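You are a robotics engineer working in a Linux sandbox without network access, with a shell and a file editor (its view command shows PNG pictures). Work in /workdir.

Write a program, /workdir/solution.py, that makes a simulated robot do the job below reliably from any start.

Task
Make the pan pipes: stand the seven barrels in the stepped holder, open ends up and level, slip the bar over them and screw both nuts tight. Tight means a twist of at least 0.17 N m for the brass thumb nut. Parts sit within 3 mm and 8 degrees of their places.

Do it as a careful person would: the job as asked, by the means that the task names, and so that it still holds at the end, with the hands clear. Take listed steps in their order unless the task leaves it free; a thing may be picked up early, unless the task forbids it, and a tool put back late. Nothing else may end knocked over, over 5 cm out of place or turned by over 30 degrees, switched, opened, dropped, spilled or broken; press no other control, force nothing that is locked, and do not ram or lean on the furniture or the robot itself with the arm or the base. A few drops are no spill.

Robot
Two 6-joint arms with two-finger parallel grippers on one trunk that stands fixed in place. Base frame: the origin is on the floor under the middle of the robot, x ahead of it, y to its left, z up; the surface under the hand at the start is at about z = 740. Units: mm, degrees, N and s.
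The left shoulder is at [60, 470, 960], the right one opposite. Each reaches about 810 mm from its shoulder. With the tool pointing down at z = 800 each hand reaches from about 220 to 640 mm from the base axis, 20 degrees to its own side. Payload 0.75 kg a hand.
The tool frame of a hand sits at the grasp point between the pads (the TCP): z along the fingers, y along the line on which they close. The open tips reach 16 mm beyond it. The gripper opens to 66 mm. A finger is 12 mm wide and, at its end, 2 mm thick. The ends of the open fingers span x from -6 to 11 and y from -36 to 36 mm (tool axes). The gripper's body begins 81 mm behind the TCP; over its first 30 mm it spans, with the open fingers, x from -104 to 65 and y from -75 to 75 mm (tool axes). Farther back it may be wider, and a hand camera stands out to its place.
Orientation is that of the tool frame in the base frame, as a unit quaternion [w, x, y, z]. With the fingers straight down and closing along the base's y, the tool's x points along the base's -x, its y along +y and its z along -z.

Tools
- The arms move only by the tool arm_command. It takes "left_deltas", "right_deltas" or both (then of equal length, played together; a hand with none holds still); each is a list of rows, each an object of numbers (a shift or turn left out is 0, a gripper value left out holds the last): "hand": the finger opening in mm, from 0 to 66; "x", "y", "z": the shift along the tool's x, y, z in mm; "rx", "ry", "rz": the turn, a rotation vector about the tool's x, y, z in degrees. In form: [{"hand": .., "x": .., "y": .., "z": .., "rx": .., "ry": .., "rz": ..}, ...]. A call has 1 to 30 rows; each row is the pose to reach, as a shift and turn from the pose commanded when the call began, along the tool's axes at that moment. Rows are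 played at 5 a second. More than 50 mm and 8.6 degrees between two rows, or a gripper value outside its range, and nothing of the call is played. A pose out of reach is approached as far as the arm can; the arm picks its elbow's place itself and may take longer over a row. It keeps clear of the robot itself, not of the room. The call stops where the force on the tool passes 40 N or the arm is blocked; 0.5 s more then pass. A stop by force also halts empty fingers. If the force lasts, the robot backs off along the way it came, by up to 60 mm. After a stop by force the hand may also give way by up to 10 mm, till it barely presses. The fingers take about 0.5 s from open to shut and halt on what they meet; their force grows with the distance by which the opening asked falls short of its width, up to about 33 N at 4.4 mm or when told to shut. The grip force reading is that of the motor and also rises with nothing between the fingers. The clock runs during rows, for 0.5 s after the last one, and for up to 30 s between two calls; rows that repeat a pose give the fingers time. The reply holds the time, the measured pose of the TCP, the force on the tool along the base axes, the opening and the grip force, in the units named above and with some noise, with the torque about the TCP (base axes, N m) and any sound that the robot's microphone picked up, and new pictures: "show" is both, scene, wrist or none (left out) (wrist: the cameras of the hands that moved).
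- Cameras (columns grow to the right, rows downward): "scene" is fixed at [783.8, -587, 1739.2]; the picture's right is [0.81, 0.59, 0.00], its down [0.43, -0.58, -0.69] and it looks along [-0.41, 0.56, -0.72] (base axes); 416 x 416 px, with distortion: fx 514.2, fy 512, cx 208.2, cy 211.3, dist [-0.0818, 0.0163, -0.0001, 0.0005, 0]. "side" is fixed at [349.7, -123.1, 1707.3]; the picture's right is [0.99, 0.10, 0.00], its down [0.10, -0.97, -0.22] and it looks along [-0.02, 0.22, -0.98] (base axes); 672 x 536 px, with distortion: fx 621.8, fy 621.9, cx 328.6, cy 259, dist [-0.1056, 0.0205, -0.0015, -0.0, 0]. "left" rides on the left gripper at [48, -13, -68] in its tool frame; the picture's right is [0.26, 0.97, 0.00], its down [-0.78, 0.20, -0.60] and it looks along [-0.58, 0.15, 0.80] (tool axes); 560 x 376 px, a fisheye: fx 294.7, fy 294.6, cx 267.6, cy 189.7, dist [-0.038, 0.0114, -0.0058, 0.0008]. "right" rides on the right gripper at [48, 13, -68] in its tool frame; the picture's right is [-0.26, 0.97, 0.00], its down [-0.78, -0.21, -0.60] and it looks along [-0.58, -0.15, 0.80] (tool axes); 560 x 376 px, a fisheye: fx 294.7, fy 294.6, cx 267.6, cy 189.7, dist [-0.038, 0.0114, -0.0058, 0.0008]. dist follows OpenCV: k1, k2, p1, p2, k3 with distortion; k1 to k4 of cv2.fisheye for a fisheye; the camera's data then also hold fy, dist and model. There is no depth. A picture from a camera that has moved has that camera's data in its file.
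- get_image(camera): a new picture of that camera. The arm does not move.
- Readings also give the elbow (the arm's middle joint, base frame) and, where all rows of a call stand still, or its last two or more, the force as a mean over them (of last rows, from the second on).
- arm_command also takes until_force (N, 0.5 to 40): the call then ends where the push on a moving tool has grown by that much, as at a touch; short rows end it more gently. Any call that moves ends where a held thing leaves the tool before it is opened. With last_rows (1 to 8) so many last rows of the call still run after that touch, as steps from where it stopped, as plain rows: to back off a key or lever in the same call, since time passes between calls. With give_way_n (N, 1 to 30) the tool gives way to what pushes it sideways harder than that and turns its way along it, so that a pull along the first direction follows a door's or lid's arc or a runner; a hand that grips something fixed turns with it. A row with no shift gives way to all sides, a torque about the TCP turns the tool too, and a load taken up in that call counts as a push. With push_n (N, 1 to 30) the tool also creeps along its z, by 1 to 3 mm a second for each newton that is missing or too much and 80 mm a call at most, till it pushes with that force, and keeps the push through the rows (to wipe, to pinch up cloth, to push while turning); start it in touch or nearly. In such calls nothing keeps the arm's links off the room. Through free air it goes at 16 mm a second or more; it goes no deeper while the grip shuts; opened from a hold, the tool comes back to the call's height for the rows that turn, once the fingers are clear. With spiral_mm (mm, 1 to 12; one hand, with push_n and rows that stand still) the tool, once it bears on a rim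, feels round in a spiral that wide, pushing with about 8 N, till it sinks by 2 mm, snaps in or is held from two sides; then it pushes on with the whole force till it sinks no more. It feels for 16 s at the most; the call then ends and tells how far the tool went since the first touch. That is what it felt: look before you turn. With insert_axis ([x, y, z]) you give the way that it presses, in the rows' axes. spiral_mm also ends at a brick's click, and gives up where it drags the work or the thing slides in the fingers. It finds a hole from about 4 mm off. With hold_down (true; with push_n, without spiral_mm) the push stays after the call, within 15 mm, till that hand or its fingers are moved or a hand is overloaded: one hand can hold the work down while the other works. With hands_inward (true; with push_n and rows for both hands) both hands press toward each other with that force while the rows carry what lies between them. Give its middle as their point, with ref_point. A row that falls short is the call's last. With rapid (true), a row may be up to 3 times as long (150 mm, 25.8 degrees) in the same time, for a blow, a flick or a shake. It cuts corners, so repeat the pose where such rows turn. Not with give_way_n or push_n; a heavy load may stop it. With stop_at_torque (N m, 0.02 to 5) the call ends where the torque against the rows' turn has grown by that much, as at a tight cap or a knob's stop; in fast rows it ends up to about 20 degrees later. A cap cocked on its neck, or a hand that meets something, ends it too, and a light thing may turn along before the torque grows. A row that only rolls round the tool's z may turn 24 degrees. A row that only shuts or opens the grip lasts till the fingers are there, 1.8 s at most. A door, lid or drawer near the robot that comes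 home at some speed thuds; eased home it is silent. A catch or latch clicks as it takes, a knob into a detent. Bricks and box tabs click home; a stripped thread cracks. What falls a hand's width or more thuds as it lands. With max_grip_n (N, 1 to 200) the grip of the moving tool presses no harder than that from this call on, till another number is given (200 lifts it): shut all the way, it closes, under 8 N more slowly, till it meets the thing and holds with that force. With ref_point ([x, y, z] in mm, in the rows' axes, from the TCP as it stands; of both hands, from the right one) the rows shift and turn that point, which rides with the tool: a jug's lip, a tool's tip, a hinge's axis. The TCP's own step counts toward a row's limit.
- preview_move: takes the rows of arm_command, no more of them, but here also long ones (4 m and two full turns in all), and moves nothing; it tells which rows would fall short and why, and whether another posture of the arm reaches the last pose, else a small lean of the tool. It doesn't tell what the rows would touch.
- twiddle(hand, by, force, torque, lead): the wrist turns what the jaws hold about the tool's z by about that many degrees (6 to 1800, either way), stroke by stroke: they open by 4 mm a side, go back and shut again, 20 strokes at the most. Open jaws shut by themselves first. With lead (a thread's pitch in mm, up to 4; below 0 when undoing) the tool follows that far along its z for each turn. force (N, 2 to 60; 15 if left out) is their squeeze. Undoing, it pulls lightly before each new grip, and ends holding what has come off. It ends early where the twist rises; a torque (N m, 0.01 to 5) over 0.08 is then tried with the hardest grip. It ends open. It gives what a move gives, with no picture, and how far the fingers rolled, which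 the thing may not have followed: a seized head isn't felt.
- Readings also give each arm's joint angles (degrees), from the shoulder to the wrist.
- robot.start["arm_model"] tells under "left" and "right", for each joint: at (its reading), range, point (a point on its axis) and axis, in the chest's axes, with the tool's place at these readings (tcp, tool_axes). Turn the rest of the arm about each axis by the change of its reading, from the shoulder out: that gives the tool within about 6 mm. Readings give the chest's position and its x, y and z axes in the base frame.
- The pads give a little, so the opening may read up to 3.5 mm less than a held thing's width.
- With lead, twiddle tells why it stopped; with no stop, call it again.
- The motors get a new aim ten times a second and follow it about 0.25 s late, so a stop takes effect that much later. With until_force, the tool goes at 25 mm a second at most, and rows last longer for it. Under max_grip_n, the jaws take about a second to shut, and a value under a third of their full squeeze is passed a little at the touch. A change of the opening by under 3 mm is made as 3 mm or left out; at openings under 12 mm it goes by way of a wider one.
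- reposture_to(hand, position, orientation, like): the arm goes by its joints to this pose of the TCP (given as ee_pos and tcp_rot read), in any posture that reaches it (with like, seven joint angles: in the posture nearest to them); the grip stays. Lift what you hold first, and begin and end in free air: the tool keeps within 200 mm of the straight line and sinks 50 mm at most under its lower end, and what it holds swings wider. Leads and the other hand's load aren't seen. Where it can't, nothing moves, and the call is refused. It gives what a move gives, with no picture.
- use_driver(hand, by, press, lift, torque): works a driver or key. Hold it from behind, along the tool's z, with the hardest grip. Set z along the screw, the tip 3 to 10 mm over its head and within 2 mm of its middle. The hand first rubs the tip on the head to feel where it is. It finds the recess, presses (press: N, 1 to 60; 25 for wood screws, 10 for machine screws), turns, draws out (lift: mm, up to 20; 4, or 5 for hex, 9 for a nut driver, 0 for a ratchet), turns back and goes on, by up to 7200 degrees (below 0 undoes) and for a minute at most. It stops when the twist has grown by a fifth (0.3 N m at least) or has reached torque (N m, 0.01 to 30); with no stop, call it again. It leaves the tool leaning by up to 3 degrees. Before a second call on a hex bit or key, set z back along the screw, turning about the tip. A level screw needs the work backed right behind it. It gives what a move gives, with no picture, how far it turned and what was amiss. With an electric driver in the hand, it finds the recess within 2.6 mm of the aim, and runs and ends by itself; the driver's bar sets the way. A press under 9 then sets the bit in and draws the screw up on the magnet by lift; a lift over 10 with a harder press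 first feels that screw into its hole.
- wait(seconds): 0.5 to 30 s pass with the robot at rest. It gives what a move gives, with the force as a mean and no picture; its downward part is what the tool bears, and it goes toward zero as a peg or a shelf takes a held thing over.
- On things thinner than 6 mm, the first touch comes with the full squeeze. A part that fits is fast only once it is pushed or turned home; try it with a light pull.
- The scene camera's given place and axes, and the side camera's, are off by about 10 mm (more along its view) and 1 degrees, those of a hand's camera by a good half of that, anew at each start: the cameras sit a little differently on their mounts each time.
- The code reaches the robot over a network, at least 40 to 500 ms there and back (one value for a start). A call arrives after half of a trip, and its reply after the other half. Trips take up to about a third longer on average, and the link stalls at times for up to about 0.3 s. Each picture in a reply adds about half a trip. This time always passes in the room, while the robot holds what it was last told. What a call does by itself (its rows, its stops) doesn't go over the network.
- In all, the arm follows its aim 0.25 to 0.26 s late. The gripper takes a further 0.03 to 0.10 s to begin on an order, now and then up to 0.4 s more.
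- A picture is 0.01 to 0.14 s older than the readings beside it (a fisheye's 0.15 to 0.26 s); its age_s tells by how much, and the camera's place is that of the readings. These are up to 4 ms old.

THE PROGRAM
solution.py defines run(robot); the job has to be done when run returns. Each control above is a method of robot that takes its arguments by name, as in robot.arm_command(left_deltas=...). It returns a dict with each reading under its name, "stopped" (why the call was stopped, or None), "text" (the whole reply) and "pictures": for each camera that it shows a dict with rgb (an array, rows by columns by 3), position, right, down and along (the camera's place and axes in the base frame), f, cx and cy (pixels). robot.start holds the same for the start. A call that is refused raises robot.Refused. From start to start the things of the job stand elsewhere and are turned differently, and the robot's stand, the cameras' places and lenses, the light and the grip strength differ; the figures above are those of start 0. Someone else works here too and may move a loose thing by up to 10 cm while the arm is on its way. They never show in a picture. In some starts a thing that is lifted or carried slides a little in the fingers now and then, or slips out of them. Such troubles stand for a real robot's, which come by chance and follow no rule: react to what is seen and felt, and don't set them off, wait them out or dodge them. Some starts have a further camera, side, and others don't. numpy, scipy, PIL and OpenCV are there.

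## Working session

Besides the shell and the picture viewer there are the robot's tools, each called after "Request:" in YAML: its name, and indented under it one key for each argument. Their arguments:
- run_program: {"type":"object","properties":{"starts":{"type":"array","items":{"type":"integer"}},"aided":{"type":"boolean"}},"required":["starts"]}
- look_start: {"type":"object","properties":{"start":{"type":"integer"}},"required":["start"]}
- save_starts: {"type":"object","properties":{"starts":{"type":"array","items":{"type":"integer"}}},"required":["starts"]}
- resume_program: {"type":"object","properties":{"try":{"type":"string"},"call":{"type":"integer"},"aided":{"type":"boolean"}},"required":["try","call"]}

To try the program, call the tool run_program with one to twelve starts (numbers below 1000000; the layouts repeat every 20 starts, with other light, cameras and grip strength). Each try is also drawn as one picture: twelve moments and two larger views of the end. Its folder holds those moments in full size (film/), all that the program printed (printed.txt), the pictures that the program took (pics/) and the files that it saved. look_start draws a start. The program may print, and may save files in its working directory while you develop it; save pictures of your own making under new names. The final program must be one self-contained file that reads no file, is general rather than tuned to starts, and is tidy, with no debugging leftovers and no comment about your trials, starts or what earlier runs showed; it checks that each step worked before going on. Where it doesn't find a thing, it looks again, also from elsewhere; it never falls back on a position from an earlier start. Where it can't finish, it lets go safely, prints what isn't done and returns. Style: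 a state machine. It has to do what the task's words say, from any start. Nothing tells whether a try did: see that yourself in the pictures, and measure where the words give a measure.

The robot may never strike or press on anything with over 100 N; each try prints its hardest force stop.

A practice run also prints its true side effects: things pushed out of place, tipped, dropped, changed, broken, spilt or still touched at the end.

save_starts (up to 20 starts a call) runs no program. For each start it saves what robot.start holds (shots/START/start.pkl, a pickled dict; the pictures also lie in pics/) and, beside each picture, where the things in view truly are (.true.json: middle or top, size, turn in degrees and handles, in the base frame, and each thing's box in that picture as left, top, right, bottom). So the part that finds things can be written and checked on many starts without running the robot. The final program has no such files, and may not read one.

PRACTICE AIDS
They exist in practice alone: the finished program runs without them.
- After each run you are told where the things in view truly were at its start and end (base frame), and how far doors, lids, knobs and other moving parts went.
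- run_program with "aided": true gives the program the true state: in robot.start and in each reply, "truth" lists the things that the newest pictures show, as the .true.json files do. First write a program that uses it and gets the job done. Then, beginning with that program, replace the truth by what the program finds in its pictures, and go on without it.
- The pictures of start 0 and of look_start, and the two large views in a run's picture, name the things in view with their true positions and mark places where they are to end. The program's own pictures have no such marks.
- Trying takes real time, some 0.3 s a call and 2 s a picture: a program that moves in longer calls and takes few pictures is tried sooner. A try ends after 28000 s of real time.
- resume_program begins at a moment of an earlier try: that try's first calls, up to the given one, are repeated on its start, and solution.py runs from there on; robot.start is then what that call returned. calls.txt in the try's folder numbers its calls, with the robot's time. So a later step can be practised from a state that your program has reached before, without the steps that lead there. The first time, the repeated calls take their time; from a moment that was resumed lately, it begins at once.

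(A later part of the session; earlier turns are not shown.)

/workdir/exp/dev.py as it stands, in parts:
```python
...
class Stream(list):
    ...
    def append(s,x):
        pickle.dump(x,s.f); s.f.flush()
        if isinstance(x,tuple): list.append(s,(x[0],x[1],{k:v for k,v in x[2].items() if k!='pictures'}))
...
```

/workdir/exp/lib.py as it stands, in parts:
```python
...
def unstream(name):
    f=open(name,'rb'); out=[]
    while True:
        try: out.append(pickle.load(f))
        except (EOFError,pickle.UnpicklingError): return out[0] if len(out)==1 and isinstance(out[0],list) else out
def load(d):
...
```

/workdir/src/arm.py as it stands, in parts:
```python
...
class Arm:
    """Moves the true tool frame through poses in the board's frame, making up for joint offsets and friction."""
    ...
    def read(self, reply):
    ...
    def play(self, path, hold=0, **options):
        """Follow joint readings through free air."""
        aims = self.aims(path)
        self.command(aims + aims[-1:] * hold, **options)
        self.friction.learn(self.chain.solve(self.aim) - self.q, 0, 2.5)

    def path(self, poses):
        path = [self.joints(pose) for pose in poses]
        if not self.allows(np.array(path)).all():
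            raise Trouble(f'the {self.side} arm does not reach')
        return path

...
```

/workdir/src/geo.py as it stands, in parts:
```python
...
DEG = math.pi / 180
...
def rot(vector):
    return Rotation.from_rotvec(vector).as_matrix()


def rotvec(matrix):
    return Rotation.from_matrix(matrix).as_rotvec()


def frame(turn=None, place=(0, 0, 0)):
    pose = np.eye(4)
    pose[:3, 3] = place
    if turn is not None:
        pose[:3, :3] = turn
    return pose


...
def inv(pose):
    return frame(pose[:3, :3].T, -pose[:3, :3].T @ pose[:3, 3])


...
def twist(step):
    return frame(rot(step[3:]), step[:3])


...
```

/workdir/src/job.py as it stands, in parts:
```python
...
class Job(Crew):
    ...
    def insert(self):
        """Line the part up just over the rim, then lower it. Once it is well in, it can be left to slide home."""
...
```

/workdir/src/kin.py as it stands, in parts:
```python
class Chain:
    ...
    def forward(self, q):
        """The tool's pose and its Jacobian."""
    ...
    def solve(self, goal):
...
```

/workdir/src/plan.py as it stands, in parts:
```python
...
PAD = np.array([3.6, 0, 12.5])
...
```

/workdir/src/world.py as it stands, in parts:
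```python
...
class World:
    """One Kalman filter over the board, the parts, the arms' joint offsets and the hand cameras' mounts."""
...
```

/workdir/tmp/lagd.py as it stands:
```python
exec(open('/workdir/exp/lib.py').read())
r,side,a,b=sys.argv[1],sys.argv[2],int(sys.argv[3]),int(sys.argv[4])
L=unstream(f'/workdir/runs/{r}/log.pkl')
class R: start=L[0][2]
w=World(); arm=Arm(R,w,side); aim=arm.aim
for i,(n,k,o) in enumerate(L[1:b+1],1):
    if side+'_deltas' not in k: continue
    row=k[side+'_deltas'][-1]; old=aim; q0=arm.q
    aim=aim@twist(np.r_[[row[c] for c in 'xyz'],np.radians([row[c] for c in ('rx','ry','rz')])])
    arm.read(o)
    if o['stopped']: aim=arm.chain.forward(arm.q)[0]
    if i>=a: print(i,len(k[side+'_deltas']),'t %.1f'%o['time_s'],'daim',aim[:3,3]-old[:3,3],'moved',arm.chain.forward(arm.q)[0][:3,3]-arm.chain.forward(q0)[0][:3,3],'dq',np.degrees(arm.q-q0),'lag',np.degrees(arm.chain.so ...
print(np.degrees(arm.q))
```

```bash
cd /workdir; cat > tmp/fr.py <<'E'
exec(open('/workdir/exp/lib.py').read()); exec(open('/workdir/src/job.py').read())
r,i=sys.argv[1],int(sys.argv[2]); last=None
for s in unstream(f'/workdir/runs/{r}/states.pkl'):
    j=pickle.loads(s['job']); f=j.arms[i].friction
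    if last is None or not np.allclose(last,f.sag.mean(0)): print(s['n'],s['state'],j.name,'play',np.degrees(f.play.mean(0)),'+-',np.degrees(f.play.std(0)),'sag',np.degrees(f.sag.mean(0)))
    last=f.sag.mean(0)
E
python3 tmp/fr.py 027_start12 1 | awk 'NR%2==1' | cut -c1-180; python3 tmp/lagd.py 027_start12 right 620 632;  python3 tmp/lagd.py 027_start12 right 700 709
```

```text
0 wake None play [0.33 0.89 0.55 0.18 0.22 0.31] +- [0.05 0.14 0.09 0.03 0.03 0.04] sag [ 0.03 -0.03  0.03 -0.    0.02  0.05]
13 pick red play [0.38 0.9  0.61 0.24 0.23 0.34] +- [0.05 0.12 0.09 0.04 0.03 0.04] sag [ 0.29 -0.21  0.05 -0.66  0.11  0.41]
58 insert orange play [0.41 0.94 0.58 0.24 0.22 0.38] +- [0.05 0.08 0.06 0.02 0.02 0.04] sag [-0.02 -0.31  0.73  0.38 -0.66 -0.57]
90 carry yellow play [0.39 1.02 0.57 0.19 0.21 0.4 ] +- [0.02 0.07 0.07 0.01 0.02 0.04] sag [-0.09 -0.78  0.11 -0.53 -0.35  0.32]
107 recover yellow play [0.39 1.   0.59 0.18 0.22 0.42] +- [0.02 0.09 0.06 0.01 0.02 0.03] sag [-0.04 -0.71  0.47 -0.   -0.51 -0.04]
122 pick green play [0.4  1.12 0.63 0.18 0.23 0.42] +- [0.03 0.1  0.06 0.01 0.02 0.03] sag [-0.04 -0.86  0.56 -0.15 -0.44 -0.02]
229 carry pink play [0.42 1.12 0.68 0.18 0.22 0.42] +- [0.03 0.11 0.07 0.01 0.03 0.02] sag [-0.   -1.02  0.12 -0.55 -0.27  0.35]
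248 inspect bar play [0.42 1.08 0.66 0.19 0.21 0.41] +- [0.03 0.13 0.08 0.01 0.03 0.02] sag [-0.03 -0.85  0.12 -0.31 -0.26  0.2 ]
298 pick left nut play [0.41 1.12 0.67 0.21 0.22 0.42] +- [0.03 0.11 0.09 0.01 0.03 0.02] sag [ 0.25 -0.48  0.13 -0.24 -0.16  0.1 ]
491 pick right nut play [0.45 1.12 0.69 0.21 0.23 0.43] +- [0.02 0.11 0.08 0.01 0.04 0.02] sag [ 0.3  -0.17 -0.31 -1.17  0.52  1.04]
503 insert right nut play [0.45 1.1  0.75 0.21 0.25 0.43] +- [0.02 0.08 0.07 0.01 0.03 0.03] sag [-0.33 -1.06  0.59 -0.4  -0.4  -0.11]
517 stroke right nut play [0.45 1.09 0.76 0.21 0.26 0.44] +- [0.03 0.09 0.09 0.01 0.04 0.04] sag [-0.29 -1.    1.26 -0.5  -1.02 -0.28]
534 stroke right nut play [0.46 1.07 0.74 0.21 0.28 0.42] +- [0.03 0.08 0.08 0.01 0.04 0.05] sag [-0.21 -1.09  0.37 -0.57 -0.21  0.08]
550 stroke right nut play [0.46 1.07 0.76 0.21 0.3  0.43] +- [0.04 0.08 0.07 0.01 0.03 0.05] sag [-0.19 -1.17  0.48 -0.48 -0.35 -0.04]
564 stroke right nut play [0.44 1.06 0.78 0.21 0.3  0.44] +- [0.04 0.08 0.05 0.01 0.03 0.04] sag [-0.28 -0.91  1.02 -0.43 -0.84 -0.27]
580 stroke right nut play [0.43 1.04 0.78 0.21 0.29 0.44] +- [0.04 0.06 0.05 0.01 0.03 0.05] sag [-0.32 -0.77  0.47 -0.37 -0.24 -0.1 ]
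596 stroke right nut play [0.45 1.06 0.78 0.21 0.31 0.45] +- [0.05 0.08 0.04 0.01 0.02 0.06] sag [-0.21 -1.16  1.05 -0.58 -0.67  0.02]
613 stroke right nut play [0.46 1.08 0.79 0.21 0.3  0.45] +- [0.06 0.1  0.05 0.02 0.02 0.06] sag [-0.26 -1.06  0.84 -0.33 -0.58 -0.11]
628 stroke right nut play [0.51 1.14 0.81 0.22 0.31 0.45] +- [0.06 0.1  0.06 0.02 0.02 0.06] sag [-0.27 -0.73  0.21 -0.47  0.01 -0.13]
637 pick right nut play [0.51 1.1  0.81 0.22 0.32 0.47] +- [0.06 0.07 0.07 0.02 0.03 0.05] sag [-0.24 -1.02  0.59 -0.46 -0.24  0.4 ]
648 insert right nut play [0.51 1.17 0.87 0.23 0.36 0.46] +- [0.06 0.08 0.06 0.02 0.04 0.05] sag [-0.38 -1.41  0.18 -0.21 -0.38  0.19]
700 stroke right nut play [0.61 1.23 0.77 0.2  0.27 0.41] +- [0.02 0.08 0.04 0.01 0.02 0.02] sag [-0.13 -1.47  1.56 -0.46 -1.    0.03]
713 stroke right nut play [0.59 1.23 0.76 0.2  0.27 0.4 ] +- [0.01 0.07 0.04 0.01 0.02 0.02] sag [-0.19 -1.3   1.25 -0.42 -0.76 -0.02]
725 reach_nut right nut play [0.57 1.22 0.75 0.2  0.27 0.39] +- [0.02 0.08 0.04 0.01 0.01 0.02] sag [-0.13 -1.2   0.86 -0.66 -0.6   0.56]
732 recover right nut play [0.55 1.2  0.75 0.2  0.29 0.39] +- [0.02 0.09 0.05 0.01 0.02 0.02] sag [-0.01 -1.34  0.93 -0.56 -0.11  0.18]
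746 carry right nut play [0.56 1.21 0.76 0.2  0.3  0.4 ] +- [0.03 0.07 0.05 0.02 0.02 0.03] sag [-0.29 -1.38  0.35 -0.58  0.04 -0.01]
755 pick right nut play [0.57 1.21 0.76 0.2  0.3  0.4 ] +- [0.02 0.07 0.06 0.02 0.02 0.03] sag [ 0.31 -0.99 -0.06 -0.01  0.48  0.51]
764 insert right nut play [0.59 1.23 0.76 0.21 0.29 0.41] +- [0.03 0.05 0.07 0.02 0.02 0.03] sag [ 0.52 -0.93  0.14  0.25 -0.13  0.53]
821 insert right nut play [0.7  1.3  0.72 0.22 0.29 0.43] +- [0.06 0.12 0.05 0.01 0.01 0.02] sag [ 0.73 -0.53  0.01  0.4   0.19  0.36]
620 7 t 1761.7 daim [ 1.33  3.29 52.18] moved [ 0.02  2.09 33.17] dq [ 0.08 -1.03 -4.27  0.37  4.24 -1.26] lag [-0.02 -1.47 -0.38 -0.45  0.1  -0.02] F [1.4, 0.3, -3.7] w 31.6
621 29 t 1768.1 daim [  4.29 -11.47 -26.39] moved [ 1.93 -6.66 -6.92] dq [  -8.      2.26   -3.71   23.22    3.63 -112.83] lag [-0.45  0.12 -0.06 -0.52 -0.1  -0.02] F [-8.5, -7.4, -1.7] w 31.6
622 6 t 1770.2 daim [ -8.51   3.5  -21.98] moved [ -3.93   0.83 -22.36] dq [ 0.41  0.96  2.26 -0.28 -1.89 -0.46] lag [ 0.08 -0.86  1.75 -0.69 -1.17 -0.1 ] F [-7.8, -8.5, -0.1] w 31.6
623 8 t 1772.4 daim [  1.47  -0.79 -10.97] moved [ 1.7   1.36 -7.82] dq [ 0.02  0.3   0.95 -0.06 -1.74 -0.08] lag [-0.09 -0.71  2.04 -0.56 -1.07 -0.44] F [1.0, 2.3, 1.5] w 31.6
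624 3 t 1773.8 daim [0. 0. 0.] moved [-0.01 -0.19 -1.38] dq [-0.01 -0.31  0.88  0.02 -0.74 -0.11] lag [-0.08 -0.4   1.17 -0.58 -0.33 -0.33] F [6.0, 4.3, 5.9] w 23.8
625 26 t 1780.0 daim [-0.13  4.17  1.21] moved [0.56 0.75 2.58] dq [  7.49  -2.52   5.12 -23.72  -4.37 114.43] lag [ 0.15  0.41 -0.02 -0.42  0.08  0.58] F [-6.7, -9.1, 1.9] w 23.8
626 3 t 1781.4 daim [0. 0. 0.] moved [-1.12  1.23 -3.39] dq [ 0.09  0.91 -1.2   0.26  0.88  0.06] lag [ 0.06 -0.5   1.18 -0.68 -0.79  0.51] F [-6.6, -9.3, 0.6] w 32.0
627 7 t 1783.5 daim [ 1.38  3.04 46.4 ] moved [-0.64  2.36 27.88] dq [ 0.18 -0.51 -4.31  0.25  4.31 -1.4 ] lag [-0.1  -1.95  0.58 -0.45 -0.33 -0.1 ] F [0.8, 1.1, -3.5] w 32.0
628 29 t 1789.9 daim [  4.63 -10.8  -19.39] moved [ 1.98 -6.8  -1.08] dq [  -8.05    0.86   -2.08   23.32    2.5  -112.57] lag [-0.54  0.34 -0.64 -0.42  0.42 -0.15] F [-9.9, -7.8, -1.4] w 32.0
629 4 t 1791.7 daim [ -8.3    3.44 -21.42] moved [ -2.97   1.81 -16.93] dq [ 0.37  0.85  1.5  -0.13 -1.56  0.03] lag [-0.05 -0.17  1.14 -0.52 -0.43 -0.19] F [1.0, 0.7, 1.1] w 32.0
630 10 t 1794.3 daim [  5.95  -5.83 -11.78] moved [  0.59  -2.62 -15.51] dq [-0.21  0.71  1.51  0.   -1.48 -0.78] lag [-0.66 -0.38  0.91 -0.36 -0.57 -0.53] F [-8.8, -8.0, -0.1] w 32.0
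631 6 t 1796.2 daim [-4.86  6.1  -3.42] moved [ 0.8   1.79 -1.76] dq [ 0.07  0.27 -0.16  0.04 -0.49  0.04] lag [ 0.04 -0.38  1.19 -0.49 -0.59  0.14] F [-6.2, -6.7, 1.1] w 32.0
632 3 t 1797.6 daim [0. 0. 0.] moved [ 0.17 -0.3   0.07] dq [-0.01  0.18 -0.38 -0.08  0.35  0.79] lag [ 0.05 -0.55  1.57 -0.4  -0.94 -0.65] F [-8.1, -7.8, 0.1] w 28.9
[ 42.04  56.46  36.91   9.63  79.11 -57.7 ]
700 3 t 1955.8 daim [-9.54  9.28 12.76] moved [-4.61  4.3  -1.  ] dq [ 0.57 -0.51  1.21  0.08 -0.89 -0.57] lag [ 0.06 -2.53  2.43 -0.31 -1.31 -0.32] F [9.5, 7.7, -0.7] w 31.6
701 5 t 1957.7 daim [  7.72  -8.58 -11.99] moved [  3.55  -4.48 -12.58] dq [-0.53 -0.66  3.69  0.06 -3.14 -0.62] lag [-0.51 -2.48  2.22 -0.25 -1.17 -0.2 ] F [10.8, 10.4, -0.5] w 31.6
702 10 t 1960.4 daim [-8.82  9.06 -7.54] moved [-6.24  5.35 -5.77] dq [ 0.79 -0.49  2.06 -0.03 -1.76  0.51] lag [-0.04 -2.12  1.85 -0.4  -1.15  0.31] F [7.3, 6.5, -1.5] w 31.6
703 15 t 1964.0 daim [ 11.73 -12.58 -13.42] moved [ 7.86 -7.92 -9.96] dq [-1.12 -0.04  2.02  0.3  -2.11 -1.5 ] lag [-0.64 -1.67  1.61 -0.29 -0.92 -0.3 ] F [7.5, 8.3, 0.2] w 31.6
704 11 t 1966.9 daim [-10.21  12.06  -0.08] moved [-6.22  6.54 -0.43] dq [ 0.87 -0.01  0.09 -0.07 -0.18  0.88] lag [ 0.07 -1.51  1.24 -0.52 -0.88  0.45] F [2.4, 1.2, -1.8] w 31.6
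705 11 t 1969.7 daim [ 10.05 -11.21   0.02] moved [ 5.94 -5.68  1.29] dq [-0.79 -0.09 -0.05  0.06  0.05 -0.79] lag [-0.65 -1.41  1.27 -0.31 -0.68 -0.29] F [-0.9, -0.3, -1.1] w 31.6
706 11 t 1972.7 daim [-10.03  12.16   0.07] moved [-6.33  7.44  1.89] dq [ 0.95  0.03 -0.41 -0.1   0.18  1.08] lag [-0.02 -1.21  1.21 -0.5  -0.89  0.27] F [-0.6, -1.7, -1.3] w 31.6
707 11 t 1975.5 daim [  9.56 -12.94   2.1 ] moved [ 6.49 -8.07 -1.9 ] dq [-0.99 -0.06  0.45  0.06 -0.12 -1.15] lag [-0.63 -1.76  1.53 -0.27 -0.66 -0.23] F [5.1, 6.6, -1.5] w 31.6
708 11 t 1978.3 daim [-10.12  12.2   -0.23] moved [-6.2   6.93  0.71] dq [ 0.88  0.03 -0.17 -0.02  0.02  0.9 ] lag [ 0.07 -1.57  1.32 -0.54 -0.79  0.5 ] F [2.4, 1.6, -1.2] w 31.6
709 11 t 1981.1 daim [  9.97 -11.82  -0.38] moved [ 6.23 -6.33  0.22] dq [-0.84 -0.12  0.19  0.01 -0.13 -0.83] lag [-0.64 -1.6   1.5  -0.27 -0.62 -0.27] F [4.8, 5.3, -0.2] w 31.6
[ 41.66  53.93  40.21   9.87  76.3  -58.73]
```

```bash
cd /workdir; cat > tmp/off.py <<'E'
exec(open('/workdir/exp/lib.py').read())
from scipy.optimize import least_squares
for r in sys.argv[1:]:
  L=unstream(f'/workdir/runs/{r}/log.pkl')
  for side in ('left','right'):
    class R: start=L[0][2]
    w=World(); arm=Arm(R,w,side); aim=arm.aim; A0=aim; segs=[[]]
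    for i,(n,k,o) in enumerate(L[1:],1):
        if side+'_deltas' not in k: continue
        row=k[side+'_deltas'][-1]
        aim=aim@twist(np.r_[[row[c] for c in 'xyz'],np.radians([row[c] for c in ('rx','ry','rz')])])
        arm.read(o)
        if o['stopped'] or 'out of reach' in o['text']: aim=arm.chain.forward(arm.q)[0]; segs.append([]); continue
        segs[-1].append((aim,arm.q))
    for n,S in enumerate(segs):
        if len(S)<25: continue
        S=S[::max(1,len(S)//80)]
        def lags(x):
            O=frame(rot(x[3:]*DEG)@A0[:3,:3],A0[:3,3]+x[:3])@inv(A0)
            return np.degrees([arm.chain.solve(O@a)-q for a,q in S])
        l0=lags(np.zeros(6)); x=least_squares(lambda x:(lags(x)/[.33,.88,.54,.18,.22,.3]).ravel(),np.zeros(6),loss='soft_l1',max_nfev=8).x; l1=lags(x)
        print(r,side,n,len(S),'mean',l0.mean(0),'sd',l0.std(0),'\n    x',x,'mean',l1.mean(0),'sd',l1.std(0), 'aim0',(A0[:3,3]+x[:3]),np.degrees(rotvec(rot(x[3:]*DEG)@A0[:3,:3]@np.diag([-1,1,-1]))))
E
python3 tmp/off.py 027_start12 027_start2 027_start19
```

```text
027_start12 left 0 89 mean [-0.03 -0.44  0.39 -0.24 -0.29 -0.03] sd [0.27 0.64 0.49 0.32 0.28 0.37] 
    x [ 0.64 -0.96  3.18 -0.44 -0.22  0.05] mean [ 0.   -0.47 -0.27 -0.   -0.02  0.05] sd [0.24 0.61 0.4  0.24 0.22 0.31] aim0 [ 313.36  164.85 1058.32] [ 0.49  0.5  -0.2 ]
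027_start12 left 1 158 mean [-0.01 -0.46  0.64  0.25 -0.26 -0.11] sd [0.22 0.7  0.56 0.31 0.32 0.41] 
    x [ 1.14 -1.06  1.66 -0.1  -0.65  0.08] mean [ 0.01 -0.38 -0.21 -0.01 -0.07  0.03] sd [0.21 0.68 0.44 0.21 0.27 0.38] aim0 [ 313.86  164.75 1056.79] [ 0.82  0.06 -0.16]
027_start12 right 0 93 mean [-0.13 -0.55  0.68 -0.38 -0.39 -0.  ] sd [0.37 0.83 0.66 0.39 0.36 0.48] 
    x [-0.42  1.92  3.37  0.52  0.08  0.12] mean [-0.01 -0.39 -0.19  0.04  0.03  0.01] sd [0.36 0.78 0.61 0.33 0.32 0.4 ] aim0 [345.35 -63.81 995.1 ] [-0.55  0.79  0.56]
027_start12 right 1 122 mean [ 0.74  0.55  0.3  -0.    0.32  0.56] sd [0.86 0.6  0.66 0.37 0.45 0.44] 
    x [ 3.9  -2.61  6.64  0.83 -1.18 -0.06] mean [ 0.25 -0.15 -0.02  0.03 -0.01  0.03] sd [0.86 0.62 0.62 0.31 0.44 0.4 ] aim0 [349.67 -68.34 998.37] [-0.25 -0.46  0.36]
027_start2 left 0 85 mean [-0.02 -0.39  0.45 -0.26 -0.27  0.05] sd [0.23 0.69 0.53 0.25 0.3  0.36] 
    x [ 0.47 -0.62  2.04 -0.35 -0.05 -0.01] mean [ 0.   -0.32 -0.12 -0.   -0.01  0.04] sd [0.22 0.68 0.51 0.22 0.27 0.35] aim0 [ 314.82  162.05 1079.85] [ 0.68  0.76 -0.14]
027_start2 right 0 104 mean [ 0.11 -0.78  0.89 -0.29 -0.7  -0.01] sd [0.25 0.8  0.79 0.32 0.44 0.47] 
    x [ 1.51  0.26  4.08  0.48 -0.06 -0.08] mean [-0.01 -0.54 -0.35 -0.01 -0.04  0.04] sd [0.23 0.77 0.69 0.24 0.37 0.38] aim0 [ 338.71 -101.67 1038.19] [-0.53  0.63  0.28]
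027_start2 right 1 58 mean [ 0.17 -0.4   0.51 -0.35 -0.55  0.51] sd [0.28 0.81 0.65 0.23 0.38 0.45] 
    x [ 1.29 -1.85  3.61  0.29  0.02  0.38] mean [-0.01 -0.41 -0.13 -0.03 -0.   -0.  ] sd [0.24 0.78 0.6  0.23 0.34 0.38] aim0 [ 338.49 -103.77 1037.72] [-0.72  0.71  0.74]
027_start19 left 0 96 mean [-0.06 -0.1   0.3  -0.01 -0.21 -0.02] sd [0.29 0.55 0.49 0.23 0.28 0.33] 
    x [-0.09 -0.66  2.74 -0.3  -0.41 -0.02] mean [ 0.02 -0.29 -0.22  0.01 -0.02  0.04] sd [0.29 0.53 0.49 0.17 0.25 0.32] aim0 [ 315.11  275.26 1114.56] [ 0.34  0.49 -0.1 ]
027_start19 left 2 104 mean [ 0.06 -0.78  1.28  0.32 -0.75 -0.7 ] sd [0.25 0.77 0.63 0.21 0.31 0.45] 
    x [-1.13 -2.59  2.11  0.05 -0.38  0.74] mean [ 0.01 -0.31 -0.13 -0.01 -0.01  0.01] sd [0.24 0.72 0.5  0.17 0.24 0.44] aim0 [ 314.07  273.33 1113.93] [0.69 0.52 0.65]
027_start19 right 0 79 mean [ 0.11 -0.03  0.   -0.33 -0.09  0.03] sd [0.29 0.58 0.48 0.43 0.34 0.48] 
    x [-0.16 -0.49  7.2   0.88 -0.53 -0.07] mean [ 0.   -0.6  -0.29 -0.02 -0.12 -0.08] sd [0.23 0.57 0.42 0.21 0.27 0.34] aim0 [ 286.8   -19.02 1062.85] [-0.22  0.05  0.38]
```

```bash
cd /workdir; cat exp/f5.py; ls tmp
```

```text
def run(robot):
    robot=Rec(robot); w=World(); arms={s:Arm(robot,w,s) for s in('left','right')}; out=[]
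    w.site.pose=np.eye(4)
    G=pickle.load(open('/workdir/tmp/gates.pkl','rb')); rng=np.random.default_rng(int(abs(robot.start['left_ee_pos'][0])*10))
    G=[G[i] for i in rng.choice(len(G),14,replace=False)]; G.sort(key=lambda g:g['side'])
    rec=[]; cur={}
    e0=Arm.ease
    def e1(s,*a,**k):
        b=cur['tip']()-cur['goal']; e0(s,*a,**k); rec.append((cur['B']@(cur['tip']()-cur['goal']),cur['B']@(b+s.expected)))
    Arm.ease=e1
    try:
        def park(a): a.play(a.sweep(a.joints(hand_pose(a.chain.shoulder+(300,0,100),0))))
        park(arms['right']); a=arms['left']
        for g in G:
            if a.side!=g['side']: park(a); a=arms[g['side']]
            T=shifted(z=22)@g['tool']; goal=apply(T,g['tip']); h=max(30,136-g['rim'])
            out_dir=unit((goal-a.chain.shoulder)*(1,1,0)); tan=np.cross(UP,out_dir); B=np.array([out_dir,tan,UP])
            try: a.play(a.sweep(a.joints(shifted(z=h+12)@T))); a.slide(shifted(z=h)@T,3,hold=1)
            except Trouble as e: print(e); continue
            tip=lambda: apply(a.tool(),g['tip']); rec.clear(); cur.update(tip=tip,goal=goal,B=B)
            gap=tip()-goal; rec.append((B@gap,B@gap))
            ok=a.home_in(g['tip'],goal+2.5*UP,.8); k=len(rec)
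            if ok:
                gap=tip()-goal; a.ease(g['tip'],-gap-4*UP,.5)
            print(g['side'][0],g['name'],(a.q/DEG).round(),ok,k,' '.join('(%.1f %.1f %.0f)'%tuple(r[0]) for r in rec[-8:]))
            out.append(dict(g=g,rec=np.array(rec),n=robot.n(),q=a.q)); a.slide(shifted(z=40)@a.tool(),10)
        print('play',arms['left'].friction.play.mean(0)/DEG*10,arms['right'].friction.play.mean(0)/DEG*10)
    except Exception: print(traceback.format_exc())
    pickle.dump(out,open('funnel.pkl','wb')); pickle.dump(robot.log,open('log.pkl','wb'))
b1.py
b2.py
b3.py
c1.py
c2.py
cs.py
cum.py
ed.py
f1.py
f2.py
f3.py
fr.pkl
fr.py
gates.pkl
gp.py
j1.py
j2.py
j3.py
k.py
k1.py
k2.py
k3.py
k4.py
k5.py
lagd.py
log.pkl
n.py
nv.py
o0000_left.jpg
o0000_right.jpg
o0003_right.jpg
o0004_right.jpg
o0005_right.jpg
o0007_left.jpg
o0008_left.jpg
o0009_left.jpg
o0012_left.jpg
o0020_left.jpg
o0022_left.jpg
o0024_left.jpg
o0025_left.jpg
o0029_left.jpg
o0044_left.jpg
o0046_left.jpg
o0049_left.jpg
o0055_left.jpg
o0057_left.jpg
o0059_left.jpg
o0060_left.jpg
o0079_left.jpg
o0081_left.jpg
o0084_left.jpg
o0094_left.jpg
o0096_left.jpg
off.py
p1.py
p2.py
p3.py
p4.py
q1.py
r1.py
r2.py
snaps.pkl
snd.py
sum.sh
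t0.py
w1.py
```

```bash
cd /workdir; cat > tmp/fd.py <<'E'
exec(open('/workdir/exp/lib.py').read())
from scipy.optimize import least_squares
out=[]
for r in sys.argv[1:]:
  L=unstream(f'/workdir/runs/{r}/log.pkl')
  for side in ('left','right'):
    class R: start=L[0][2]
    w=World(); arm=Arm(R,w,side); aim=arm.aim; A0=aim; segs=[[]]
    for i,(n,k,o) in enumerate(L[1:],1):
        if side+'_deltas' not in k: continue
        rows=k[side+'_deltas']; row=rows[-1]; q0=arm.q; w0=arm.width; f0=arm.push
        aim=aim@twist(np.r_[[row[c] for c in 'xyz'],np.radians([row[c] for c in ('rx','ry','rz')])])
        arm.read(o)
        if o['stopped'] or 'out of reach' in o['text']: aim=arm.chain.forward(arm.q)[0]; segs.append([]); continue
        rn=np.linalg.norm([row[c] for c in ('rx','ry','rz')]); tn=np.linalg.norm([row[c] for c in 'xyz'])
        kind='still' if rn<1e-6 and tn<1e-6 else 'ease' if rn<1e-6 else 'glide' if 'stop_at_torque' in k else 'play'
        pose,J=arm.chain.forward(q0); E=J[:3]+np.cross(J[3:].T,pose[:3,:3]@PAD).T
        segs[-1].append(dict(i=i,kind=kind,aim=aim,q0=q0,q=arm.q,E=E,push=max(arm.push,f0),w=arm.width,rows=len(rows),reach=np.hypot(*(pose[:3,3]-arm.chain.shoulder)[:2])))
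    for n,S in enumerate(segs):
        if len(S)<25: continue
        T=[s for s in S if s['push']<4 and s['kind']!='glide'][::max(1,len(S)//80)]
        def lags(x,T):
            O=frame(rot(x[3:]*DEG)@A0[:3,:3],A0[:3,3]+x[:3])@inv(A0)
            return np.degrees([arm.chain.solve(O@s['aim'])-s['q'] for s in T])
        x=least_squares(lambda x:((lags(x,T)-[0,-.4,-.2,0,0,0])/[.33,.88,.54,.18,.22,.3]).ravel(),np.zeros(6),loss='soft_l1',max_nfev=8).x
        for s,a,b in zip(S,lags(0*x,S),lags(x,S)): s['raw'],s['fix']=a,b; s['dq']=np.degrees(s['q']-s['q0'])
        out.append((r,side,n,S))
pickle.dump(out,open('/workdir/tmp/fd.pkl','wb'))
E
python3 tmp/fd.py 027_start1 027_start2 027_start12 027_start13 027_start16 027_start19 026_start9 026_start10 026_start11 026_start17
cat > tmp/fd2.py <<'E'
import pickle,numpy as np
np.set_printoptions(suppress=True,precision=2,linewidth=200)
D=pickle.load(open('/workdir/tmp/fd.pkl','rb'))
for key in ('raw','fix'):
  print(key)
  for j in range(6):
    line=f'j{j+1}'
    for sg in (1,-1):
        v=np.array([(s[key][j],s['reach'],n) for n,(r,side,_,S) in enumerate(D) for s in S if s['kind']=='ease' and s['push']<4 and sg*s['dq'][j]>.15])
        within=np.concatenate([v[v[:,2]==n,0]-v[v[:,2]==n,0].mean() for n in set(v[:,2])])
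        line+=f' | dir {sg} n {len(v)} mean {v[:,0].mean():.2f} sd {v[:,0].std():.2f} within {within.std():.2f} slope/100mm {np.polyfit(v[:,1],v[:,0],1)[0]*100:.2f}'
    print(line)
for r,side,n,S in D:
    e=[]
    for j in range(6):
        m=[np.median([s['fix'][j] for s in S if s['kind']=='ease' and s['push']<4 and sg*s['dq'][j]>.12] or [np.nan]) for sg in (1,-1)]; e.append((m[0]-m[1])/2)
    print(r,side,n,len(S),np.array(e))
E
python3 tmp/fd2.py
```

```text
raw
j1 | dir 1 n 156 mean 0.30 sd 0.16 within 0.10 slope/100mm -0.01 | dir -1 n 177 mean -0.34 sd 0.14 within 0.09 slope/100mm -0.02
j2 | dir 1 n 870 mean 0.16 sd 0.28 within 0.23 slope/100mm -0.11 | dir -1 n 77 mean -1.50 sd 0.48 within 0.31 slope/100mm -0.35
j3 | dir 1 n 640 mean 0.88 sd 0.48 within 0.39 slope/100mm 0.20 | dir -1 n 216 mean 0.14 sd 0.56 within 0.37 slope/100mm 0.24
j4 | dir 1 n 251 mean 0.16 sd 0.48 within 0.33 slope/100mm 0.06 | dir -1 n 97 mean -0.04 sd 0.46 within 0.30 slope/100mm 0.12
j5 | dir 1 n 180 mean -0.18 sd 0.36 within 0.24 slope/100mm -0.11 | dir -1 n 1326 mean -0.40 sd 0.30 within 0.26 slope/100mm -0.11
j6 | dir 1 n 217 mean 0.24 sd 0.29 within 0.22 slope/100mm -0.08 | dir -1 n 484 mean -0.34 sd 0.31 within 0.24 slope/100mm -0.04
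fix
j1 | dir 1 n 156 mean 0.29 sd 0.13 within 0.09 slope/100mm -0.01 | dir -1 n 177 mean -0.32 sd 0.10 within 0.08 slope/100mm -0.00
j2 | dir 1 n 870 mean -0.17 sd 0.22 within 0.19 slope/100mm -0.03 | dir -1 n 77 mean -1.62 sd 0.36 within 0.27 slope/100mm -0.16
j3 | dir 1 n 640 mean 0.01 sd 0.39 within 0.35 slope/100mm -0.03 | dir -1 n 216 mean -0.63 sd 0.39 within 0.32 slope/100mm 0.04
j4 | dir 1 n 251 mean 0.18 sd 0.26 within 0.23 slope/100mm 0.08 | dir -1 n 97 mean -0.06 sd 0.24 within 0.21 slope/100mm 0.12
j5 | dir 1 n 180 mean 0.11 sd 0.27 within 0.22 slope/100mm -0.05 | dir -1 n 1326 mean -0.07 sd 0.25 within 0.24 slope/100mm -0.02
j6 | dir 1 n 217 mean 0.31 sd 0.20 within 0.17 slope/100mm -0.03 | dir -1 n 484 mean -0.22 sd 0.22 within 0.20 slope/100mm 0.01
027_start1 left 0 241 [ 0.35   nan  0.28 -0.06  0.14  0.24]
027_start1 right 0 189 [0.26 0.78 0.33 0.11 0.14 0.29]
027_start2 left 0 255 [0.25 0.91 0.39 0.01 0.05 0.26]
027_start2 right 0 311 [0.26 0.81 0.26 0.12 0.15 0.3 ]
027_start2 right 1 58 [0.27 0.98 0.56  nan  nan  nan]
027_start12 left 0 177 [0.26 0.79 0.35 0.07 0.11 0.22]
027_start12 left 1 158 [0.25 0.77 0.4  0.12 0.09 0.26]
027_start12 right 0 369 [0.33 0.76 0.31 0.1  0.12 0.31]
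027_start12 right 1 122 [0.55 0.63 0.46 0.15 0.13 0.56]
027_start13 left 0 248 [0.31  nan 0.26 0.03 0.04 0.25]
027_start13 right 0 211 [ 0.25  0.86  0.43 -0.11  0.14  0.13]
027_start16 left 0 293 [0.32 0.45 0.39 0.17 0.1  0.29]
027_start16 left 2 85 [0.31  nan  nan  nan 0.13 0.3 ]
027_start16 right 0 61 [ nan 0.85 0.17  nan 0.19 0.05]
027_start19 left 0 286 [0.32 0.59 0.54 0.2  0.07 0.27]
027_start19 left 2 104 [ nan 0.65  nan 0.03  nan 0.38]
027_start19 right 0 79 [ 0.3    nan   nan  0.02 -0.    0.22]
026_start9 left 0 305 [0.43 0.83 0.33 0.15 0.09 0.26]
026_start9 left 1 154 [ nan 0.73 0.47  nan 0.07 0.36]
026_start9 left 2 41 [ 0.4    nan -0.13   nan -0.4   0.32]
026_start9 right 0 77 [0.35 0.82 0.68 0.12  nan 0.2 ]
026_start10 left 0 286 [0.39 0.3  0.38 0.02 0.08 0.27]
026_start10 left 1 100 [0.35 0.64 0.15  nan 0.06 0.18]
026_start10 right 0 78 [0.34 0.99  nan  nan 0.08  nan]
026_start11 left 0 294 [0.3  0.75 0.43 0.15 0.12 0.42]
026_start11 left 1 30 [  nan  0.61  0.06   nan -0.14   nan]
026_start11 left 2 214 [0.28 0.88 0.32 0.08 0.02 0.34]
026_start11 right 0 80 [0.28  nan 0.37 0.12 0.14 0.24]
026_start17 left 0 264 [0.32 0.32 0.35 0.04 0.13 0.3 ]
026_start17 right 0 245 [0.25 0.7  0.36 0.24 0.11 0.26]
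```

```bash
cd /workdir; cat > tmp/fd3.py <<'E'
import pickle,numpy as np,math
np.set_printoptions(suppress=True,precision=2,linewidth=200)
D=pickle.load(open('/workdir/tmp/fd.pkl','rb')); DEG=math.pi/180
def run(key='raw',prior=(.33,.88,.54,.18,.22,.3),psd=.15,walk=.01,revert=0,noise=(.05,.1,.15,.08,.12,.1),d1=2.5,d2=.4,contact=True,edge=False,srev=0,N=200,dmove=0):
    R=np.random.default_rng(0); noise=np.array(noise); prior=np.array(prior); errs=[]; first=[]; mean=np.array([0,-.8,-.3,0,0,0]) if key=='fix' else np.array([0,-.5,.4,0,-.3,0])
    lastk=None
    for r,side,n,S in D:
        if lastk!=(r,side): play=prior*R.lognormal(0,psd,(N,6)); sag=R.normal(0,6*noise,(N,6))
        lastk=(r,side); prev=None
        for s in S:
            if s['kind'] in('still','glide'): continue
            if s['kind']=='ease':
                lag,mo,dr=s[key]+s['dq'],s['dq'],d2+dmove*np.linalg.norm(s['dq'])
                pred=(lag-np.clip(lag,sag-play,sag+play)).mean(0)
                if s['push']<4 and not (r=='027_start12' and s['i']>640): errs.append(s['E']@(mo-pred)*DEG); first.append(prev=='play')
                elif not contact: continue
            else: lag,mo,dr=s[key],0,d1
            prev=s['kind']
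            if s['kind']=='play': sag=sag+srev*(mean-sag)
            sag=sag+R.normal(0,dr*noise,sag.shape); play=play*R.lognormal(0,walk,play.shape); play=play*(prior/play)**revert
            res=lag-np.clip(lag,sag-play,sag+play)-mo
            odds=(1+(res/noise)**2/4)**-2.5
            if edge and s['kind']=='play' and s['rows']<12:
                e=np.sign(s['dq']); odds=odds*np.where(abs(s['dq'])>.3,(1+((lag-sag-e*play)/noise/edge)**2/4)**-2.5,1)
            picks=np.stack([R.choice(N,N,p=p) for p in (odds/odds.sum(0)).T],1)
            sag,play=np.take_along_axis(sag,picks,0),np.take_along_axis(play,picks,0)
    e=np.array(errs); h=np.hypot(e[:,0],e[:,1]); f=np.array(first)
    return f'n {len(e)} side {np.percentile(h,[50,90,99])} z {np.percentile(abs(e[:,2]),[50,90,99])} meanz {e[:,2].mean():.2f} first z mean {e[f,2].mean():.2f} sd {e[f,2].std():.2f} side {np.percentile(h[f],[50,90])} later {np.percentile(h[~f],[50,90])}'
small=(.3,.78,.4,.13,.14,.27)
if __name__=='__main__':
  for k in [{},dict(contact=False),dict(walk=.03,revert=.1),dict(walk=.03,revert=.1,prior=small),dict(walk=.03,revert=.1,prior=small,edge=1.5),dict(walk=.03,revert=.1,edge=1.5),
          dict(walk=.03,revert=.1,prior=small,key='fix'),dict(walk=.03,revert=.1,prior=small,key='fix',edge=1.5),dict(walk=.03,revert=.1,prior=small,key='fix',edge=1.5,srev=.3),dict(walk=.03,revert=.1,prior=small,edge=1.5,d2=1),dict(walk=.03,revert=.1,prior=small,edge=1.5,dmove=.5)]:
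    print(k,'\n   ',run(**k))
E
python3 tmp/fd3.py
```

```text
{} 
    n 1714 side [0.68 1.76 3.1 ] z [0.98 3.69 6.41] meanz -0.89 first z mean -2.93 sd 2.04 side [0.93 2.03] later [0.61 1.61]
{'contact': False} 
    n 1714 side [0.67 1.74 3.21] z [0.95 3.54 6.31] meanz -0.83 first z mean -2.77 sd 2.09 side [0.96 2.03] later [0.59 1.57]
{'walk': 0.03, 'revert': 0.1} 
    n 1714 side [0.63 1.49 2.73] z [0.86 3.03 5.79] meanz -0.65 first z mean -2.20 sd 1.94 side [0.92 2.1 ] later [0.56 1.3 ]
{'walk': 0.03, 'revert': 0.1, 'prior': (0.3, 0.78, 0.4, 0.13, 0.14, 0.27)} 
    n 1714 side [0.68 1.65 3.1 ] z [0.84 2.84 5.53] meanz -0.57 first z mean -1.87 sd 1.98 side [0.93 2.26] later [0.6 1.4]
{'walk': 0.03, 'revert': 0.1, 'prior': (0.3, 0.78, 0.4, 0.13, 0.14, 0.27), 'edge': 1.5} 
    n 1714 side [0.63 1.5  2.63] z [0.71 2.11 4.03] meanz -0.12 first z mean -0.55 sd 1.60 side [0.78 1.73] later [0.57 1.38]
{'walk': 0.03, 'revert': 0.1, 'edge': 1.5} 
    n 1714 side [0.62 1.42 2.37] z [0.71 2.15 4.47] meanz -0.18 first z mean -0.73 sd 1.70 side [0.8  1.74] later [0.57 1.33]
{'walk': 0.03, 'revert': 0.1, 'prior': (0.3, 0.78, 0.4, 0.13, 0.14, 0.27), 'key': 'fix'} 
    n 1714 side [0.67 1.68 3.04] z [0.85 2.9  5.66] meanz -0.52 first z mean -1.85 sd 2.06 side [0.91 2.33] later [0.6  1.45]
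{'walk': 0.03, 'revert': 0.1, 'prior': (0.3, 0.78, 0.4, 0.13, 0.14, 0.27), 'key': 'fix', 'edge': 1.5} 
    n 1714 side [0.63 1.51 2.54] z [0.68 2.1  4.67] meanz -0.08 first z mean -0.51 sd 1.68 side [0.79 1.83] later [0.56 1.38]
{'walk': 0.03, 'revert': 0.1, 'prior': (0.3, 0.78, 0.4, 0.13, 0.14, 0.27), 'key': 'fix', 'edge': 1.5, 'srev': 0.3} 
    n 1714 side [0.61 1.49 2.43] z [0.67 2.09 4.39] meanz -0.12 first z mean -0.55 sd 1.54 side [0.76 1.7 ] later [0.56 1.36]
{'walk': 0.03, 'revert': 0.1, 'prior': (0.3, 0.78, 0.4, 0.13, 0.14, 0.27), 'edge': 1.5, 'd2': 1} 
    n 1714 side [0.63 1.5  2.64] z [0.66 2.07 4.38] meanz -0.13 first z mean -0.57 sd 1.62 side [0.77 1.73] later [0.58 1.34]
{'walk': 0.03, 'revert': 0.1, 'prior': (0.3, 0.78, 0.4, 0.13, 0.14, 0.27), 'edge': 1.5, 'dmove': 0.5} 
    n 1714 side [0.63 1.5  2.59] z [0.66 2.04 4.2 ] meanz -0.09 first z mean -0.54 sd 1.61 side [0.79 1.72] later [0.58 1.32]
```

```bash
cd /workdir; python3 - <<'E'
s=open('tmp/fd3.py').read()
s=s.replace("else: lag,mo,dr=s[key],0,d1","else:\n                mo=s['dq']*(s['rows']<net)*(abs(s['dq'])>thr); lag,dr=s[key]+mo,d1").replace("dmove=0):","dmove=0,net=0,thr=0):")
open('tmp/fd3.py','w').write(s)
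E
cat > tmp/fd4.py <<'E'
import sys; sys.path.insert(0,'/workdir/tmp')
from fd3 import *
b=dict(walk=.03,revert=.1,prior=(.32,.83,.47,.15,.18,.28),net=12)
for k in [{},dict(net=99),dict(net=20),dict(thr=.2),dict(d1=4),dict(d1=1.5),dict(d2=.8),dict(d2=.8,d1=4),dict(revert=.03),dict(revert=.3,walk=.08),dict(contact=False),dict(noise=(.05,.12,.2,.1,.15,.12)),dict(noise=(.05,.12,.2,.1,.15,.12),d2=.8),dict(prior=(.33,.88,.54,.18,.22,.3)),dict(prior=(.33,.88,.6,.2,.25,.3)),dict(prior=(.30,.8,.54,.18,.22,.3))]:
    print(k,'\n   ',run(**{**b,**k}))
E
python3 tmp/fd4.py
```

```text
{} 
    n 1714 side [0.6  1.37 2.4 ] z [0.66 2.02 4.13] meanz 0.06 first z mean -0.16 sd 1.61 side [0.71 1.71] later [0.56 1.28]
{'net': 99} 
    n 1714 side [0.61 1.38 2.41] z [0.64 2.01 4.03] meanz 0.15 first z mean 0.01 sd 1.48 side [0.73 1.7 ] later [0.56 1.31]
{'net': 20} 
    n 1714 side [0.59 1.37 2.4 ] z [0.63 2.01 3.81] meanz 0.13 first z mean -0.03 sd 1.47 side [0.73 1.66] later [0.55 1.3 ]
{'thr': 0.2} 
    n 1714 side [0.62 1.38 2.41] z [0.65 2.03 4.25] meanz 0.07 first z mean -0.15 sd 1.63 side [0.75 1.73] later [0.57 1.29]
{'d1': 4} 
    n 1714 side [0.61 1.43 2.5 ] z [0.66 2.01 4.11] meanz 0.09 first z mean -0.15 sd 1.75 side [0.76 1.72] later [0.55 1.31]
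{'d1': 1.5} 
    n 1714 side [0.6  1.37 2.36] z [0.66 2.03 4.34] meanz 0.02 first z mean -0.28 sd 1.65 side [0.72 1.61] later [0.57 1.28]
{'d2': 0.8} 
    n 1714 side [0.6  1.35 2.38] z [0.65 1.94 3.98] meanz 0.02 first z mean -0.17 sd 1.62 side [0.72 1.66] later [0.56 1.26]
{'d2': 0.8, 'd1': 4} 
    n 1714 side [0.61 1.4  2.51] z [0.65 2.01 4.38] meanz 0.05 first z mean -0.17 sd 1.75 side [0.75 1.75] later [0.55 1.29]
{'revert': 0.03} 
    n 1714 side [0.6  1.33 2.22] z [0.66 2.02 4.04] meanz 0.05 first z mean -0.19 sd 1.59 side [0.72 1.67] later [0.56 1.25]
{'revert': 0.3, 'walk': 0.08} 
    n 1714 side [0.6  1.38 2.37] z [0.63 1.99 4.05] meanz 0.06 first z mean -0.16 sd 1.60 side [0.71 1.66] later [0.56 1.27]
{'contact': False} 
    n 1714 side [0.6  1.37 2.38] z [0.65 2.   3.84] meanz 0.07 first z mean -0.18 sd 1.64 side [0.71 1.65] later [0.56 1.28]
{'noise': (0.05, 0.12, 0.2, 0.1, 0.15, 0.12)} 
    n 1714 side [0.59 1.36 2.26] z [0.66 2.01 4.2 ] meanz 0.06 first z mean -0.19 sd 1.65 side [0.7  1.65] later [0.55 1.25]
{'noise': (0.05, 0.12, 0.2, 0.1, 0.15, 0.12), 'd2': 0.8} 
    n 1714 side [0.6  1.35 2.32] z [0.65 1.97 4.09] meanz 0.03 first z mean -0.18 sd 1.63 side [0.71 1.66] later [0.56 1.26]
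{'prior': (0.33, 0.88, 0.54, 0.18, 0.22, 0.3)} 
    n 1714 side [0.61 1.42 2.51] z [0.68 2.02 4.07] meanz 0.04 first z mean -0.25 sd 1.64 side [0.76 1.73] later [0.57 1.33]
{'prior': (0.33, 0.88, 0.6, 0.2, 0.25, 0.3)} 
    n 1714 side [0.63 1.49 2.59] z [0.7  2.09 4.23] meanz 0.02 first z mean -0.32 sd 1.67 side [0.77 1.79] later [0.6  1.39]
{'prior': (0.3, 0.8, 0.54, 0.18, 0.22, 0.3)} 
    n 1714 side [0.61 1.44 2.47] z [0.65 2.04 4.13] meanz 0.07 first z mean -0.18 sd 1.62 side [0.74 1.65] later [0.57 1.37]
```

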